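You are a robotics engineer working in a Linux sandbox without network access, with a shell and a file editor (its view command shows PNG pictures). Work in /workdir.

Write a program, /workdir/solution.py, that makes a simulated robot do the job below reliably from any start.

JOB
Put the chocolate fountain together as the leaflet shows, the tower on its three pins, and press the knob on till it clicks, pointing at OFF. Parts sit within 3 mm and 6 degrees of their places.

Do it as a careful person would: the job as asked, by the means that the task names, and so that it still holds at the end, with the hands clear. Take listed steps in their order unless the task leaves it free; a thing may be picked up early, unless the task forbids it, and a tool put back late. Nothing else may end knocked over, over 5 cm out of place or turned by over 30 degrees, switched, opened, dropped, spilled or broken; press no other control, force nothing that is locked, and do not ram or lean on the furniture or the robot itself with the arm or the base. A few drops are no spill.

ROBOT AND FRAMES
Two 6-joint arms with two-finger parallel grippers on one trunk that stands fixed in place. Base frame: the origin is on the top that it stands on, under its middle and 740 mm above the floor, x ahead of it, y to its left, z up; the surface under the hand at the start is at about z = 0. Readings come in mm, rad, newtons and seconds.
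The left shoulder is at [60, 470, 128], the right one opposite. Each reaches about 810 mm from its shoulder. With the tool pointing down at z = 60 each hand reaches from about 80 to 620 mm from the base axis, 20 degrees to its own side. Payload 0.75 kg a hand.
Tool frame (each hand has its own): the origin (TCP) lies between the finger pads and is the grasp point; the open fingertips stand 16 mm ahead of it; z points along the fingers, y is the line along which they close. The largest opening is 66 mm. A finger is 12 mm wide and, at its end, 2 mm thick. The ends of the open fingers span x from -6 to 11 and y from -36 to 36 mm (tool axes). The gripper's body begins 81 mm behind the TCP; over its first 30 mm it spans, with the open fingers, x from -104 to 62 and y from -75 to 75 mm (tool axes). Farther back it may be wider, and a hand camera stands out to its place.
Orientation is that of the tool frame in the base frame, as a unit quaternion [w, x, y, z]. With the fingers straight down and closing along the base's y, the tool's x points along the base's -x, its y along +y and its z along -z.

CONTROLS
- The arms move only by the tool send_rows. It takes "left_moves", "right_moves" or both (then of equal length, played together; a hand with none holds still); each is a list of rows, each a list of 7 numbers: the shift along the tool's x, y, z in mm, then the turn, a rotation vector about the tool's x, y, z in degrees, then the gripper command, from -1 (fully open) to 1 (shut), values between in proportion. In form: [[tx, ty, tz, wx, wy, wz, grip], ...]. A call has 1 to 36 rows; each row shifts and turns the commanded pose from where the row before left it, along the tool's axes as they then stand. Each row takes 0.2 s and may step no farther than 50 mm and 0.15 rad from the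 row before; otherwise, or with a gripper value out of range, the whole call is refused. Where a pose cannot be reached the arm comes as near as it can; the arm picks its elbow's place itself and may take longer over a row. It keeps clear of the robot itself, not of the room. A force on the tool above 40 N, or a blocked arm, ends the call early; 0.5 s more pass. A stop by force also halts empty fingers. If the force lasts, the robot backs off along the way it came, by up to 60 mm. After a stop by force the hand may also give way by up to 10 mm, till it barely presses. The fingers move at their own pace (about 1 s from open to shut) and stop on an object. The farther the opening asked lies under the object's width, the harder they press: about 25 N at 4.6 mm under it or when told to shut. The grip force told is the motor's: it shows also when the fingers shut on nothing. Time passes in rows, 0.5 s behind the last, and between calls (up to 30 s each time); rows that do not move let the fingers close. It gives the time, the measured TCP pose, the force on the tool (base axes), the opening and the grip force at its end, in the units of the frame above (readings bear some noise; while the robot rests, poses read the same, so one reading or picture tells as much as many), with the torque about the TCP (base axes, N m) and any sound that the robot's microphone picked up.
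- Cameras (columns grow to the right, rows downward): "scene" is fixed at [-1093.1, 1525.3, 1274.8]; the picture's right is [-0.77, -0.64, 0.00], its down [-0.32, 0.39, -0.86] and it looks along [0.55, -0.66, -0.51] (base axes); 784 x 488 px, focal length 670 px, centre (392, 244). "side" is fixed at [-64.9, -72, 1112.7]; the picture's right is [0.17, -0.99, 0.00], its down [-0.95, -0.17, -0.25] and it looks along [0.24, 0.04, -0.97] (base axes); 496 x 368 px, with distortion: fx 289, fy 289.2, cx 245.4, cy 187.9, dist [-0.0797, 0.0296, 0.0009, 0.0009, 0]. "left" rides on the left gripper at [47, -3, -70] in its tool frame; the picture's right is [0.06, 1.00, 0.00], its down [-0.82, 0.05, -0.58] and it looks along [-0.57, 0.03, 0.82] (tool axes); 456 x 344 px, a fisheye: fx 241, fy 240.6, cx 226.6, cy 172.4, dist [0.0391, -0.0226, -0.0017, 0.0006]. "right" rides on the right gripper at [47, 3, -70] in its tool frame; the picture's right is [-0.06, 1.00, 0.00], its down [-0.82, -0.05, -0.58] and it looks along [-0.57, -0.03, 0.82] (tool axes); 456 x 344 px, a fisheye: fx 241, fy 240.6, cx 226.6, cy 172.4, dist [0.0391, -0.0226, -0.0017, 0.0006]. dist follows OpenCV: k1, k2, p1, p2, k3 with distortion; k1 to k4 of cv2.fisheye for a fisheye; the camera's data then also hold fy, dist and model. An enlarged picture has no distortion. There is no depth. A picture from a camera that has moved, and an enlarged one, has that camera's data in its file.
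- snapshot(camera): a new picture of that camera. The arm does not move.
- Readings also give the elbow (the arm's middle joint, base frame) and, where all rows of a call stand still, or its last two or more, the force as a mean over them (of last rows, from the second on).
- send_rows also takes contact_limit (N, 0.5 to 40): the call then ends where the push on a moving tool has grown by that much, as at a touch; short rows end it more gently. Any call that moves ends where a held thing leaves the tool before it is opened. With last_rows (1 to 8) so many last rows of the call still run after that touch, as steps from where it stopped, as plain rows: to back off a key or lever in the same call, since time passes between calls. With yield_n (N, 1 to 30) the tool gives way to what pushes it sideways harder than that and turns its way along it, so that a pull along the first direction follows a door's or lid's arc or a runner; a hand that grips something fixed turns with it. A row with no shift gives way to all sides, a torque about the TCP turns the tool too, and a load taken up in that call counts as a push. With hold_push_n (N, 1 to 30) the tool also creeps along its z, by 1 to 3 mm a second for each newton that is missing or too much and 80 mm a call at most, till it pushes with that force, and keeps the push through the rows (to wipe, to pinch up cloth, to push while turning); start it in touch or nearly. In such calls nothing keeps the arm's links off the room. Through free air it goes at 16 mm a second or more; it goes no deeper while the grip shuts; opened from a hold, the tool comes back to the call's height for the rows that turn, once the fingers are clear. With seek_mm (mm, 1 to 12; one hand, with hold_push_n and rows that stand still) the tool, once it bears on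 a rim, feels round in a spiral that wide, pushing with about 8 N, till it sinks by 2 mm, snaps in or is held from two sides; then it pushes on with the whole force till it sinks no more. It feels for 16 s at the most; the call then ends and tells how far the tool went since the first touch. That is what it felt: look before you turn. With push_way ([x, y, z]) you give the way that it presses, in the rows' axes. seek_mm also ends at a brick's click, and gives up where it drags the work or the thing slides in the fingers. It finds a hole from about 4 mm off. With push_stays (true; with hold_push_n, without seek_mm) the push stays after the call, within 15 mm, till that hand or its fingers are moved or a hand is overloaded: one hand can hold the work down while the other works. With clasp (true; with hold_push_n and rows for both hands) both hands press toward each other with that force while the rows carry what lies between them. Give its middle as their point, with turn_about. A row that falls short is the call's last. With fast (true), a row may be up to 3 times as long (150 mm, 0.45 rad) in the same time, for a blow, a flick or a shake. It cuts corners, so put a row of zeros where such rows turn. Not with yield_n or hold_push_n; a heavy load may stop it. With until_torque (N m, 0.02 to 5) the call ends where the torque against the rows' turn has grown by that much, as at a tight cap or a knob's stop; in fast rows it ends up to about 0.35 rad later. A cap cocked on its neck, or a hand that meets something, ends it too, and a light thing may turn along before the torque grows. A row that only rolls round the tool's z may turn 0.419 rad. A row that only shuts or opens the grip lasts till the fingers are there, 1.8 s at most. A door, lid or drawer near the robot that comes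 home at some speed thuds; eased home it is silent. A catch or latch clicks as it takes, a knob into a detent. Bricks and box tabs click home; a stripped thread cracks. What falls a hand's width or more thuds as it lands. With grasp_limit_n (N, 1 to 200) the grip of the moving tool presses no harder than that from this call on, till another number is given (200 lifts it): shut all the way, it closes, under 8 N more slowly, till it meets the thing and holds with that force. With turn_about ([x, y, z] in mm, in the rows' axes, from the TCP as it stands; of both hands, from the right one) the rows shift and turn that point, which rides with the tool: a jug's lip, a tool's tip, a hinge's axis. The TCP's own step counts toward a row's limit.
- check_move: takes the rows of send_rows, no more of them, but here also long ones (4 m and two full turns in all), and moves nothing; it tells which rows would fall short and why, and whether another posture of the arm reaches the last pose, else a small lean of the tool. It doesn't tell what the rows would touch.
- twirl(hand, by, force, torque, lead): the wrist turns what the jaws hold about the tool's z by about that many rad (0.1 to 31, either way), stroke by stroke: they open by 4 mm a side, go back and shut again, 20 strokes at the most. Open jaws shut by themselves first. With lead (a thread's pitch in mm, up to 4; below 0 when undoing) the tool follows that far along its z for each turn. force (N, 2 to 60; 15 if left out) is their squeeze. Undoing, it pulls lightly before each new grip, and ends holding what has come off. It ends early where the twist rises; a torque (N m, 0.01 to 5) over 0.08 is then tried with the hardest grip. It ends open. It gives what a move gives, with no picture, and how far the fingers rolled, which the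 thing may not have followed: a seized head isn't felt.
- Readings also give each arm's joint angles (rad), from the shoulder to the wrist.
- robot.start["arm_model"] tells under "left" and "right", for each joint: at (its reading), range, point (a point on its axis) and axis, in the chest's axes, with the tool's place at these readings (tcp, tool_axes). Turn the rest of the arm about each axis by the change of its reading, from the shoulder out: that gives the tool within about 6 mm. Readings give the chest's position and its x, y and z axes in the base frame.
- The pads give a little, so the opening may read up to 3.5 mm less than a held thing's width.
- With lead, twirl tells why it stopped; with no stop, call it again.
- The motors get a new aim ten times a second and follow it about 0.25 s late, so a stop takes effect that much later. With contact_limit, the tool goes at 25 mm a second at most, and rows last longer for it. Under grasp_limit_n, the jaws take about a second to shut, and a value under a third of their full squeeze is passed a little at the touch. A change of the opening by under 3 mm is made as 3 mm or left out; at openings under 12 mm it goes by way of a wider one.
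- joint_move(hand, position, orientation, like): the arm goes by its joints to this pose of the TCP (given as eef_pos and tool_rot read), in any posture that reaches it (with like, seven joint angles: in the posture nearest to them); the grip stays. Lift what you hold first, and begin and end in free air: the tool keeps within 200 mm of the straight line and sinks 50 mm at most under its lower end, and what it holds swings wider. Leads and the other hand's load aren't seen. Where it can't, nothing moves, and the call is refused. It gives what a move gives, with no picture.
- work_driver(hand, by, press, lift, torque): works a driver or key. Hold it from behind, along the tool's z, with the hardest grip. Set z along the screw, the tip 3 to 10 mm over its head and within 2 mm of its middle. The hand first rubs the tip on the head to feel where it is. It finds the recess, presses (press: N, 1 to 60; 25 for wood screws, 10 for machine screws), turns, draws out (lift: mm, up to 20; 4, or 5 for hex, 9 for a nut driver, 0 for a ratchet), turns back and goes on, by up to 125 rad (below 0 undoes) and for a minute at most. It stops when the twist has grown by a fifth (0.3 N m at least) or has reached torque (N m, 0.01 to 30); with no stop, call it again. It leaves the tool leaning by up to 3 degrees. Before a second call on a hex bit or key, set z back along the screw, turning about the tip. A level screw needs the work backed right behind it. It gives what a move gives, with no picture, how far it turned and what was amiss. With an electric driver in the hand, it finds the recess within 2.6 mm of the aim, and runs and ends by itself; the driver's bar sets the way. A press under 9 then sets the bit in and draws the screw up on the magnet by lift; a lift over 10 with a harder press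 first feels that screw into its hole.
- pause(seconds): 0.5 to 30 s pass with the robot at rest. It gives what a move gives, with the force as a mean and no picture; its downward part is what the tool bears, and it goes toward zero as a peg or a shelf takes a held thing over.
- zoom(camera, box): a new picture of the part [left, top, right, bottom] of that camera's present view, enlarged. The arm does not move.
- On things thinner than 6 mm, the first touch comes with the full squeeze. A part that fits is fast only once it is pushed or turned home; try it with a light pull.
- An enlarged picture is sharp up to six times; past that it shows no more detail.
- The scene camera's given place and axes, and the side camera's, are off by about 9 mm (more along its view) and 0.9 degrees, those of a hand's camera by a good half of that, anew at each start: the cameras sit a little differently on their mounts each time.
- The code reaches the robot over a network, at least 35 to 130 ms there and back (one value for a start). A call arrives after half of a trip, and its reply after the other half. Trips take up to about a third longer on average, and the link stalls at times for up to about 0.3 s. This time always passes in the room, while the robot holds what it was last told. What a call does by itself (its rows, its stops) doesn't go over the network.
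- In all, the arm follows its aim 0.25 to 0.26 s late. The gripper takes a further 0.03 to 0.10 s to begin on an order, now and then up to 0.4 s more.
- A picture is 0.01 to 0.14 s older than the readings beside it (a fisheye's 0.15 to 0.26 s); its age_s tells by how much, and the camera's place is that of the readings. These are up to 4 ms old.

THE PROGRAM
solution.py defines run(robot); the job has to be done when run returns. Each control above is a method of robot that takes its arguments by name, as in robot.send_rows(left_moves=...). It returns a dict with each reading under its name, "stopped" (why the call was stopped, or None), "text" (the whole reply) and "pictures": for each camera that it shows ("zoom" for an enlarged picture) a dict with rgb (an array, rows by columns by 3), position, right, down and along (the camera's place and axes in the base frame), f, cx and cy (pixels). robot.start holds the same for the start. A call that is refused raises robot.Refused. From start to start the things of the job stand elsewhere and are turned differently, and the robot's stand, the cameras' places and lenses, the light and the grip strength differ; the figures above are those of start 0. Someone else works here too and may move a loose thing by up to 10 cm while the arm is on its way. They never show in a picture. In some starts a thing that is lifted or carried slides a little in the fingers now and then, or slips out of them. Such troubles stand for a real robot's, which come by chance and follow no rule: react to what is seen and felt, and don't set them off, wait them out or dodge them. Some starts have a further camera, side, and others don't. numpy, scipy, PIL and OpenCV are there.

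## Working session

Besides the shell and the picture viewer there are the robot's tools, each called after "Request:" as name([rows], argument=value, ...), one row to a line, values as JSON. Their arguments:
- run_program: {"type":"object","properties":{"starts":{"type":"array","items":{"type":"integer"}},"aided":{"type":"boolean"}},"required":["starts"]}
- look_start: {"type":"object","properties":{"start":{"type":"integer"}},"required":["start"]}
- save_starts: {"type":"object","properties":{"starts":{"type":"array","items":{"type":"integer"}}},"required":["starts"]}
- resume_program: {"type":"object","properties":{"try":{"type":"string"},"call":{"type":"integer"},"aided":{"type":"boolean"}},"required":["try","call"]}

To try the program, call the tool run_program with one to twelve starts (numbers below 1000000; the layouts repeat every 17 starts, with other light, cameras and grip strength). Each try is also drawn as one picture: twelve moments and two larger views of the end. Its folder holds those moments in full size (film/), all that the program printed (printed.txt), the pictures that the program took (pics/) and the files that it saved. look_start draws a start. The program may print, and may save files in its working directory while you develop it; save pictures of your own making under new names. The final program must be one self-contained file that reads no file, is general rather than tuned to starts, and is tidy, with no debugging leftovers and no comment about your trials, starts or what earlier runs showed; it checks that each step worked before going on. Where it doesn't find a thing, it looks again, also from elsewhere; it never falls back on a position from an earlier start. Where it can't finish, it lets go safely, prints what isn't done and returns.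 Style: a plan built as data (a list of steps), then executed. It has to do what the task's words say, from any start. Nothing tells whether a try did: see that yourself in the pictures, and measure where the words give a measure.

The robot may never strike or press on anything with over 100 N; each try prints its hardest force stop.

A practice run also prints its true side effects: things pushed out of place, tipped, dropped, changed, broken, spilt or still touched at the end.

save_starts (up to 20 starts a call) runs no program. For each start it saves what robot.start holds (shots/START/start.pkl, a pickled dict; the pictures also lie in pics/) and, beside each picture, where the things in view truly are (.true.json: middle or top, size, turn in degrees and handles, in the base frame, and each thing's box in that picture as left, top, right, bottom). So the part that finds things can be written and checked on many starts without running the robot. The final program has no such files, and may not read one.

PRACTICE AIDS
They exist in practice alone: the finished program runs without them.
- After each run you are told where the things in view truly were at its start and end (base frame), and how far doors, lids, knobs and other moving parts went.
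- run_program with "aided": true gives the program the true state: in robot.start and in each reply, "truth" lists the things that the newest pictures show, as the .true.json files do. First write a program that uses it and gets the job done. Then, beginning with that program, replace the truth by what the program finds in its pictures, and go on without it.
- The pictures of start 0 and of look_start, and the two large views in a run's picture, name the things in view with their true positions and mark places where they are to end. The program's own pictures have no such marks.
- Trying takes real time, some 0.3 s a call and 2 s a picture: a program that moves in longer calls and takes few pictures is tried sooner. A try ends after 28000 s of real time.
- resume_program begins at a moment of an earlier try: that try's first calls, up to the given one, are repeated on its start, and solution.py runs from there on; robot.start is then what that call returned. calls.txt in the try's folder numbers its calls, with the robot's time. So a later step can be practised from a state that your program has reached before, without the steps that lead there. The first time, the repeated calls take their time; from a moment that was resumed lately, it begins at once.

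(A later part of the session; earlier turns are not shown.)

```bash
cd /workdir; cmp solution.py old/final_058.py && echo same; wc -l solution.py
```

```text
same
2078 solution.py
```

```bash
cd /workdir; nproc; uptime; ls -ld --time-style=full-iso runs/05[0-9]_* | awk '{print $7, $9}' | sed 's/\.[0-9]* / /' | tail -45; for d in runs/058_*; do echo $d $(ls -l --time-style=full-iso $d/pics | awk 'NR>1{print $7}' | sort | sed -n '1p;$p' | cut -c1-8) $(tail -1 $d/calls.txt | cut -c1-80); done
```

```text
2
 07:41:57 up 31 min,  0 users,  load average: 0.02, 0.21, 0.28
07:13:36 runs/050_start633
07:13:36 runs/050_start634
07:13:36 runs/050_start635
07:13:36 runs/050_start636
07:13:36 runs/050_start637
07:13:38 runs/050_start638
07:13:36 runs/050_start639
07:13:38 runs/050_start640
07:13:36 runs/050_start641
07:13:36 runs/050_start642
07:13:36 runs/050_start643
07:13:36 runs/050_start644
07:13:38 runs/051_start645
07:13:38 runs/051_start646
07:13:38 runs/051_start647
07:13:38 runs/051_start648
07:13:45 runs/051_start649
07:13:38 runs/051_start650
07:13:38 runs/051_start651
07:13:38 runs/051_start652
07:13:38 runs/051_start653
07:13:38 runs/051_start654
07:13:38 runs/051_start655
07:13:38 runs/051_start656
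07:13:45 runs/052_start649
07:13:45 runs/053_start649
07:13:45 runs/054_start649
07:13:45 runs/055_start657
07:13:45 runs/055_start663
07:13:45 runs/055_start664
07:13:45 runs/055_start666
07:13:45 runs/055_start683
07:13:45 runs/055_start700
07:13:48 runs/055_start717
07:13:45 runs/055_start734
07:13:48 runs/056_start564
07:13:48 runs/057_start564
07:36:18 runs/058_start748
07:41:18 runs/058_start749
07:36:53 runs/058_start750
07:40:17 runs/058_start751
07:36:04 runs/058_start762
07:37:22 runs/058_start768
runs/058_start748 00:00:00 00:00:00 374 757.3 s send_rows
runs/058_start749 00:00:00 00:00:00 442 933.8 s send_rows
runs/058_start750 00:00:00 00:00:00 408 828.8 s send_rows
runs/058_start751 00:00:00 00:00:00 430 918.5 s send_rows
runs/058_start762 00:00:00 00:00:00 381 773.6 s send_rows
runs/058_start768 00:00:00 00:00:00 412 839.3 s send_rows
```

Request:
run_program(starts=[752,753,754,755,756,757,759,763,764,785], aided=false)

```text
start 752: the program ran to its end; ended at 807 s after 393 calls; force stops 0; side effects: none; picture: runs/059_start752/film.png
truly, at the start (base frame, mm): fountain basin middle [282.0, 432.0, 17.0], turned -32.0 degrees; fountain auger middle [577.0, 204.0, 92.0], turned -92.0 degrees; fountain tower middle [674.0, 424.0, 83.0], turned -24.0 degrees; large fountain tier middle [305.0, -65.0, 19.0], turned -7.0 degrees; middle fountain tier middle [456.0, -13.0, 17.0], turned 86.0 degrees; small fountain tier middle [343.0, -207.0, 15.0], turned 37.0 degrees; fountain crown middle [492.0, -183.0, 14.0], turned -151.0 degrees; fountain knob middle [579.0, 322.0, 9.0], turned 177.0 degrees; fountain base middle [373.0, 150.0, 45.0], turned -90.0 degrees; leaflet middle [662.0, -108.0, 133.0], turned -87.0 degrees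; auger stand middle [577.0, 204.0, 13.0], turned -92.0 degrees
truly, at the end (base frame, mm): fountain basin middle [411.0, 150.0, 79.0], turned -90.0 degrees; fountain auger middle [410.0, 150.0, 152.0], turned -90.0 degrees; fountain tower middle [410.0, 149.0, 157.0], turned -90.0 degrees; large fountain tier middle [411.0, 149.0, 131.0], turned 12.0 degrees; middle fountain tier middle [411.0, 149.0, 171.0], turned 36.0 degrees; small fountain tier middle [410.0, 150.0, 207.0], turned 37.0 degrees; fountain crown middle [410.0, 149.0, 242.0], turned -113.0 degrees; fountain knob middle [298.0, 150.0, 39.0], turned -89.0 degrees
The fountain is put together.

start 753: the program ran to its end; ended at 771 s after 402 calls; force stops 0; side effects: none; picture: runs/059_start753/film.png
truly, at the start (base frame, mm): fountain basin middle [263.0, 433.0, 17.0], turned -55.0 degrees; fountain auger middle [520.0, 287.0, 92.0], turned -75.0 degrees; fountain tower middle [485.0, 465.0, 83.0], turned -117.0 degrees; large fountain tier middle [291.0, -9.0, 19.0], turned -83.0 degrees; middle fountain tier middle [437.0, -29.0, 17.0], turned -96.0 degrees; small fountain tier middle [250.0, -164.0, 15.0], turned -123.0 degrees; fountain crown middle [417.0, -172.0, 14.0], turned -37.0 degrees; fountain knob middle [193.0, 195.0, 9.0], turned -65.0 degrees; fountain base middle [373.0, 150.0, 45.0], turned -90.0 degrees; leaflet middle [655.0, -208.0, 133.0], turned -97.0 degrees; auger stand middle [520.0, 287.0, 13.0], turned -75.0 degrees
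truly, at the end (base frame, mm): fountain basin middle [410.0, 150.0, 79.0], turned -88.0 degrees; fountain auger middle [410.0, 150.0, 152.0], turned -89.0 degrees; fountain tower middle [410.0, 151.0, 157.0], turned 153.0 degrees; large fountain tier middle [410.0, 150.0, 131.0], turned -81.0 degrees; middle fountain tier middle [410.0, 151.0, 171.0], turned -134.0 degrees; small fountain tier middle [410.0, 151.0, 207.0], turned -66.0 degrees; fountain crown middle [410.0, 151.0, 242.0], turned -17.0 degrees; fountain knob middle [298.0, 150.0, 39.0], turned -90.0 degrees
The fountain is put together.

start 754: the program ran to its end; ended at 778 s after 381 calls; force stops 0; side effects: none; picture: runs/059_start754/film.png
truly, at the start (base frame, mm): fountain basin middle [287.0, 464.0, 17.0], turned 5.0 degrees; fountain auger middle [557.0, 157.0, 92.0], turned -53.0 degrees; fountain tower middle [606.0, 478.0, 83.0], turned 3.0 degrees; large fountain tier middle [362.0, -16.0, 19.0], turned -8.0 degrees; middle fountain tier middle [499.0, -98.0, 17.0], turned -89.0 degrees; small fountain tier middle [229.0, -178.0, 15.0], turned -9.0 degrees; fountain crown middle [401.0, -239.0, 14.0], turned 54.0 degrees; fountain knob middle [196.0, 254.0, 9.0], turned -53.0 degrees; fountain base middle [373.0, 150.0, 45.0], turned -90.0 degrees; auger stand middle [557.0, 157.0, 13.0], turned -53.0 degrees; leaflet middle [669.0, -150.0, 133.0], turned -90.0 degrees
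truly, at the end (base frame, mm): fountain basin middle [410.0, 150.0, 79.0], turned 30.0 degrees; fountain auger middle [410.0, 150.0, 152.0], turned -90.0 degrees; fountain tower middle [410.0, 150.0, 157.0], turned -90.0 degrees; large fountain tier middle [410.0, 150.0, 131.0], turned -48.0 degrees; middle fountain tier middle [410.0, 150.0, 171.0], turned -101.0 degrees; small fountain tier middle [410.0, 150.0, 207.0], turned 31.0 degrees; fountain crown middle [411.0, 150.0, 242.0], turned 124.0 degrees; fountain knob middle [298.0, 150.0, 39.0], turned -90.0 degrees
The fountain is put together.

start 755: the program ran to its end; ended at 868 s after 446 calls; force stops 0; side effects: none; picture: runs/059_start755/film.png
truly, at the start (base frame, mm): fountain basin middle [259.0, 402.0, 17.0], turned 9.0 degrees; fountain auger middle [557.0, 247.0, 92.0], turned -76.0 degrees; fountain tower middle [539.0, 370.0, 83.0], turned -85.0 degrees; large fountain tier middle [237.0, -37.0, 19.0], turned 141.0 degrees; middle fountain tier middle [440.0, -71.0, 17.0], turned 82.0 degrees; small fountain tier middle [336.0, -231.0, 15.0], turned 155.0 degrees; fountain crown middle [447.0, -257.0, 14.0], turned 2.0 degrees; fountain knob middle [161.0, 219.0, 9.0], turned 3.0 degrees; fountain base middle [373.0, 150.0, 45.0], turned -90.0 degrees; auger stand middle [557.0, 247.0, 13.0], turned -76.0 degrees; leaflet middle [636.0, -62.0, 133.0], turned -91.0 degrees
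truly, at the end (base frame, mm): fountain basin middle [411.0, 149.0, 79.0], turned 30.0 degrees; fountain auger middle [410.0, 150.0, 152.0], turned -90.0 degrees; fountain tower middle [410.0, 149.0, 157.0], turned -90.0 degrees; large fountain tier middle [410.0, 149.0, 131.0], turned -169.0 degrees; middle fountain tier middle [410.0, 149.0, 171.0], turned 76.0 degrees; small fountain tier middle [410.0, 149.0, 207.0], turned -173.0 degrees; fountain crown middle [410.0, 149.0, 242.0], turned 52.0 degrees; fountain knob middle [298.0, 150.0, 39.0], turned -90.0 degrees
middle tier: the left arm stopped short: stopped in row 8 (left hand): the held thing left the tool; the commanded pose is now the measured one
The fountain is put together.

start 756: the program ran to its end; ended at 796 s after 402 calls; force stops 0; side effects: none; picture: runs/059_start756/film.png
truly, at the start (base frame, mm): fountain basin middle [297.0, 272.0, 17.0], turned -6.0 degrees; fountain auger middle [454.0, 179.0, 92.0], turned -90.0 degrees; fountain tower middle [584.0, 180.0, 83.0], turned -122.0 degrees; large fountain tier middle [246.0, -159.0, 19.0], turned -12.0 degrees; middle fountain tier middle [395.0, -212.0, 17.0], turned -98.0 degrees; small fountain tier middle [136.0, -335.0, 15.0], turned 138.0 degrees; fountain crown middle [451.0, -333.0, 14.0], turned -25.0 degrees; fountain knob middle [108.0, 145.0, 9.0], turned -96.0 degrees; fountain base middle [323.0, 0.0, 45.0], turned -90.0 degrees; auger stand middle [454.0, 179.0, 13.0], turned -90.0 degrees; leaflet middle [622.0, -271.0, 133.0], turned -94.0 degrees
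truly, at the end (base frame, mm): fountain basin middle [360.0, 0.0, 79.0], turned 30.0 degrees; fountain auger middle [360.0, 0.0, 152.0], turned -90.0 degrees; fountain tower middle [360.0, 0.0, 157.0], turned 150.0 degrees; large fountain tier middle [360.0, 0.0, 131.0], turned -42.0 degrees; middle fountain tier middle [360.0, 0.0, 171.0], turned -108.0 degrees; small fountain tier middle [360.0, 0.0, 207.0], turned 8.0 degrees; fountain crown middle [360.0, 1.0, 242.0], turned -24.0 degrees; fountain knob middle [248.0, 0.0, 39.0], turned -90.0 degrees
The fountain is put together.

start 757: the program ran to its end; ended at 746 s after 380 calls; force stops 0; side effects: none; picture: runs/059_start757/film.png
truly, at the start (base frame, mm): fountain basin middle [277.0, 436.0, 17.0], turned -90.0 degrees; fountain auger middle [479.0, 297.0, 92.0], turned -91.0 degrees; fountain tower middle [617.0, 357.0, 83.0], turned -11.0 degrees; large fountain tier middle [160.0, -4.0, 19.0], turned 15.0 degrees; middle fountain tier middle [459.0, -1.0, 17.0], turned 11.0 degrees; small fountain tier middle [321.0, -219.0, 15.0], turned 133.0 degrees; fountain crown middle [494.0, -153.0, 14.0], turned 164.0 degrees; fountain knob middle [176.0, 237.0, 9.0], turned 101.0 degrees; fountain base middle [373.0, 150.0, 45.0], turned -90.0 degrees; auger stand middle [479.0, 297.0, 13.0], turned -91.0 degrees; leaflet middle [673.0, -138.0, 133.0], turned -93.0 degrees
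truly, at the end (base frame, mm): fountain basin middle [411.0, 150.0, 79.0], turned -90.0 degrees; fountain auger middle [410.0, 150.0, 152.0], turned -91.0 degrees; fountain tower middle [411.0, 150.0, 157.0], turned -90.0 degrees; large fountain tier middle [411.0, 151.0, 131.0], turned 85.0 degrees; middle fountain tier middle [411.0, 150.0, 171.0], turned -53.0 degrees; small fountain tier middle [411.0, 150.0, 207.0], turned 133.0 degrees; fountain crown middle [411.0, 150.0, 242.0], turned -166.0 degrees; fountain knob middle [298.0, 150.0, 39.0], turned -90.0 degrees
The fountain is put together.

start 759: the program ran to its end; ended at 729 s after 379 calls; force stops 0; side effects: none; picture: runs/059_start759/film.png
truly, at the start (base frame, mm): fountain basin middle [353.0, 436.0, 17.0], turned 93.0 degrees; fountain auger middle [575.0, 174.0, 92.0], turned -65.0 degrees; fountain tower middle [531.0, 444.0, 83.0], turned 22.0 degrees; large fountain tier middle [298.0, -44.0, 19.0], turned -84.0 degrees; middle fountain tier middle [440.0, -4.0, 17.0], turned -169.0 degrees; small fountain tier middle [267.0, -209.0, 15.0], turned -152.0 degrees; fountain crown middle [472.0, -125.0, 14.0], turned -167.0 degrees; fountain knob middle [213.0, 264.0, 9.0], turned -136.0 degrees; fountain base middle [373.0, 150.0, 45.0], turned -90.0 degrees; leaflet middle [632.0, -205.0, 133.0], turned -87.0 degrees; auger stand middle [575.0, 174.0, 13.0], turned -65.0 degrees
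truly, at the end (base frame, mm): fountain basin middle [410.0, 151.0, 79.0], turned 30.0 degrees; fountain auger middle [410.0, 150.0, 152.0], turned -90.0 degrees; fountain tower middle [410.0, 150.0, 157.0], turned 31.0 degrees; large fountain tier middle [410.0, 150.0, 131.0], turned -55.0 degrees; middle fountain tier middle [409.0, 151.0, 171.0], turned 120.0 degrees; small fountain tier middle [409.0, 150.0, 207.0], turned -132.0 degrees; fountain crown middle [409.0, 151.0, 242.0], turned -167.0 degrees; fountain knob middle [298.0, 150.0, 39.0], turned -95.0 degrees
The fountain is put together.

start 763: the program ran to its end; ended at 890 s after 425 calls; force stops 0; side effects: none; picture: runs/059_start763/film.png
truly, at the start (base frame, mm): fountain basin middle [305.0, 457.0, 17.0], turned 81.0 degrees; fountain auger middle [550.0, 201.0, 92.0], turned -66.0 degrees; fountain tower middle [604.0, 335.0, 83.0], turned -130.0 degrees; large fountain tier middle [360.0, -8.0, 19.0], turned -98.0 degrees; middle fountain tier middle [210.0, -14.0, 17.0], turned 176.0 degrees; small fountain tier middle [345.0, -183.0, 15.0], turned -71.0 degrees; fountain crown middle [133.0, -137.0, 14.0], turned -124.0 degrees; fountain knob middle [488.0, -12.0, 9.0], turned 145.0 degrees; fountain base middle [373.0, 150.0, 45.0], turned -90.0 degrees; leaflet middle [682.0, -178.0, 133.0], turned -90.0 degrees
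truly, at the end (base frame, mm): fountain basin middle [410.0, 149.0, 79.0], turned 30.0 degrees; fountain auger middle [410.0, 150.0, 152.0], turned -90.0 degrees; fountain tower middle [409.0, 149.0, 157.0], turned -90.0 degrees; large fountain tier middle [410.0, 149.0, 131.0], turned -108.0 degrees; middle fountain tier middle [410.0, 149.0, 171.0], turned -103.0 degrees; small fountain tier middle [410.0, 150.0, 207.0], turned -40.0 degrees; fountain crown middle [409.0, 150.0, 242.0], turned -68.0 degrees; fountain knob middle [298.0, 150.0, 39.0], turned -90.0 degrees
crown: the crown is not where it was
The fountain is put together.

start 764: the program ran to its end; ended at 846 s after 416 calls; force stops 0; side effects: none; picture: runs/059_start764/film.png
truly, at the start (base frame, mm): fountain basin middle [321.0, 444.0, 17.0], turned 50.0 degrees; fountain auger middle [506.0, 282.0, 92.0], turned -96.0 degrees; fountain tower middle [657.0, 294.0, 83.0], turned -160.0 degrees; large fountain tier middle [286.0, -42.0, 19.0], turned -120.0 degrees; middle fountain tier middle [468.0, -10.0, 17.0], turned -69.0 degrees; small fountain tier middle [276.0, -210.0, 15.0], turned 34.0 degrees; fountain crown middle [431.0, -144.0, 14.0], turned -134.0 degrees; fountain knob middle [117.0, 192.0, 9.0], turned -132.0 degrees; fountain base middle [373.0, 150.0, 45.0], turned -90.0 degrees; auger stand middle [506.0, 282.0, 13.0], turned -96.0 degrees; leaflet middle [664.0, -132.0, 133.0], turned -85.0 degrees
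truly, at the end (base frame, mm): fountain basin middle [409.0, 150.0, 79.0], turned 30.0 degrees; fountain auger middle [410.0, 150.0, 152.0], turned -90.0 degrees; fountain tower middle [409.0, 151.0, 157.0], turned 150.0 degrees; large fountain tier middle [409.0, 151.0, 131.0], turned -98.0 degrees; middle fountain tier middle [409.0, 151.0, 171.0], turned -89.0 degrees; small fountain tier middle [409.0, 151.0, 207.0], turned 66.0 degrees; fountain crown middle [410.0, 151.0, 242.0], turned -145.0 degrees; fountain knob middle [298.0, 150.0, 39.0], turned -90.0 degrees
crown: the crown is not where it was
The fountain is put together.

start 785: the program ran to its end; ended at 808 s after 389 calls; force stops 0; side effects: none; picture: runs/059_start785/film.png
truly, at the start (base frame, mm): fountain basin middle [191.0, 312.0, 17.0], turned 172.0 degrees; fountain auger middle [356.0, 250.0, 92.0], turned -70.0 degrees; fountain tower middle [448.0, 374.0, 83.0], turned 73.0 degrees; large fountain tier middle [144.0, -57.0, 19.0], turned 173.0 degrees; middle fountain tier middle [289.0, -104.0, 17.0], turned -77.0 degrees; small fountain tier middle [-6.0, -144.0, 15.0], turned 162.0 degrees; fountain crown middle [116.0, -331.0, 14.0], turned 98.0 degrees; fountain knob middle [47.0, 212.0, 9.0], turned 50.0 degrees; leaflet middle [514.0, -267.0, 133.0], turned -87.0 degrees; auger stand middle [356.0, 250.0, 13.0], turned -70.0 degrees; fountain base middle [223.0, 100.0, 45.0], turned -90.0 degrees
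truly, at the end (base frame, mm): fountain basin middle [261.0, 100.0, 79.0], turned 149.0 degrees; fountain auger middle [260.0, 100.0, 152.0], turned -90.0 degrees; fountain tower middle [261.0, 99.0, 157.0], turned 29.0 degrees; large fountain tier middle [261.0, 100.0, 131.0], turned 122.0 degrees; middle fountain tier middle [262.0, 100.0, 171.0], turned -115.0 degrees; small fountain tier middle [262.0, 100.0, 207.0], turned 101.0 degrees; fountain crown middle [262.0, 100.0, 242.0], turned -25.0 degrees; fountain knob middle [148.0, 101.0, 39.0], turned -89.0 degrees; leaflet middle [514.0, -267.0, 133.0], turned -87.0 degrees
The fountain is put together.
```

```bash
cd /workdir; cmp solution.py old/final_058.py && echo same; grep -nE "open\(|np\.load|imread|imwrite|pickle|truth|TODO|debug" solution.py | head; for d in runs/059_*; do echo "== $d"; cat $d/printed.txt | head -5; done
```

```text
same
== runs/059_start752
The fountain is put together.
== runs/059_start753
The fountain is put together.
== runs/059_start754
The fountain is put together.
== runs/059_start755
middle tier: the left arm stopped short: stopped in row 8 (left hand): the held thing left the tool; the commanded pose is now the measured one
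The fountain is put together.
== runs/059_start756
The fountain is put together.
== runs/059_start757
The fountain is put together.
== runs/059_start759
The fountain is put together.
== runs/059_start763
crown: the crown is not where it was
The fountain is put together.
== runs/059_start764
crown: the crown is not where it was
The fountain is put together.
== runs/059_start785
The fountain is put together.
```

View /workdir/runs/059_start755/film.png

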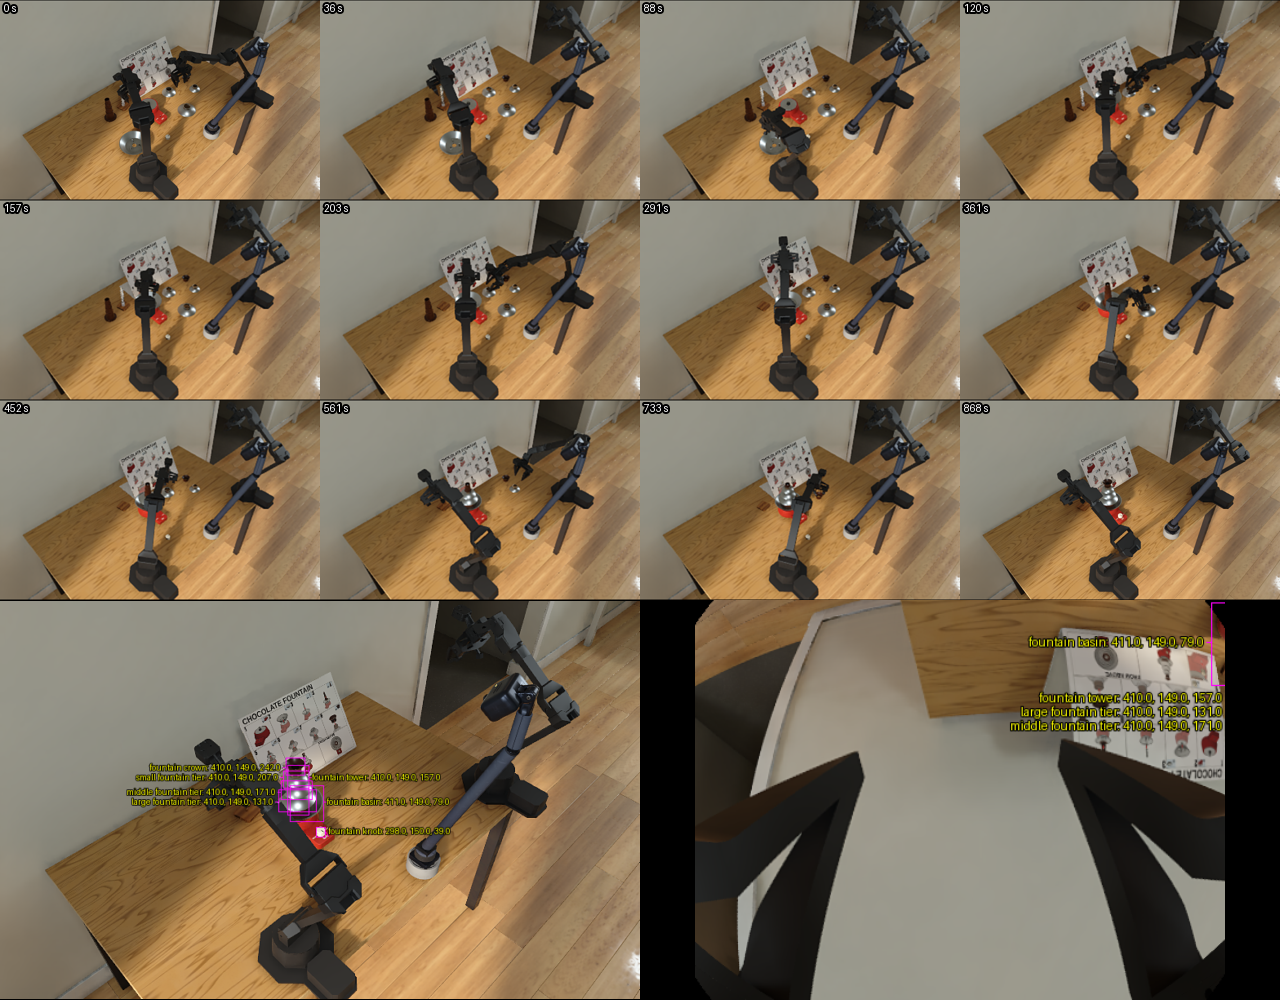

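View /workdir/runs/059_start785/film.png

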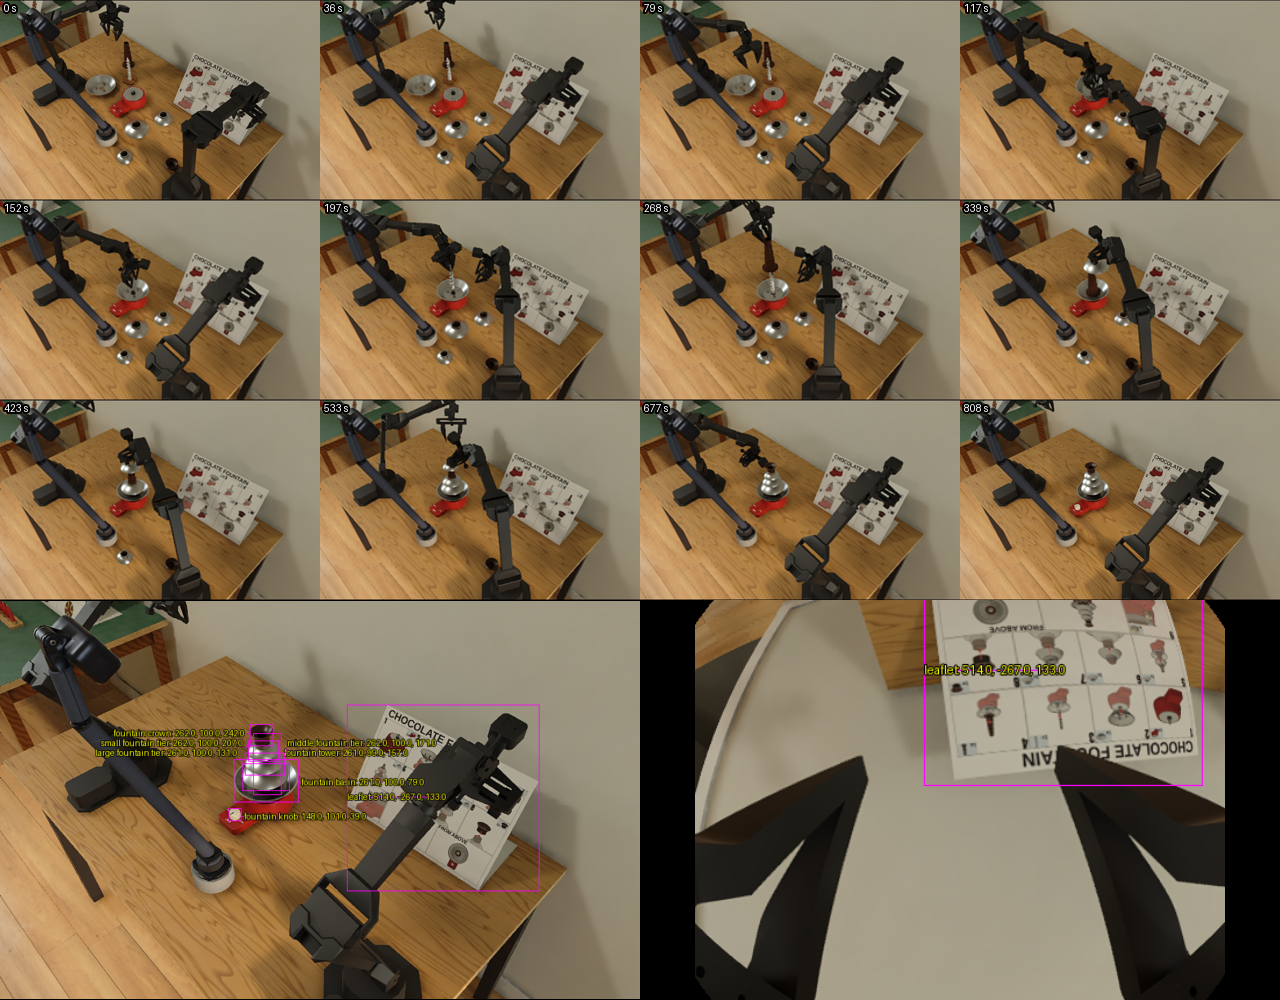

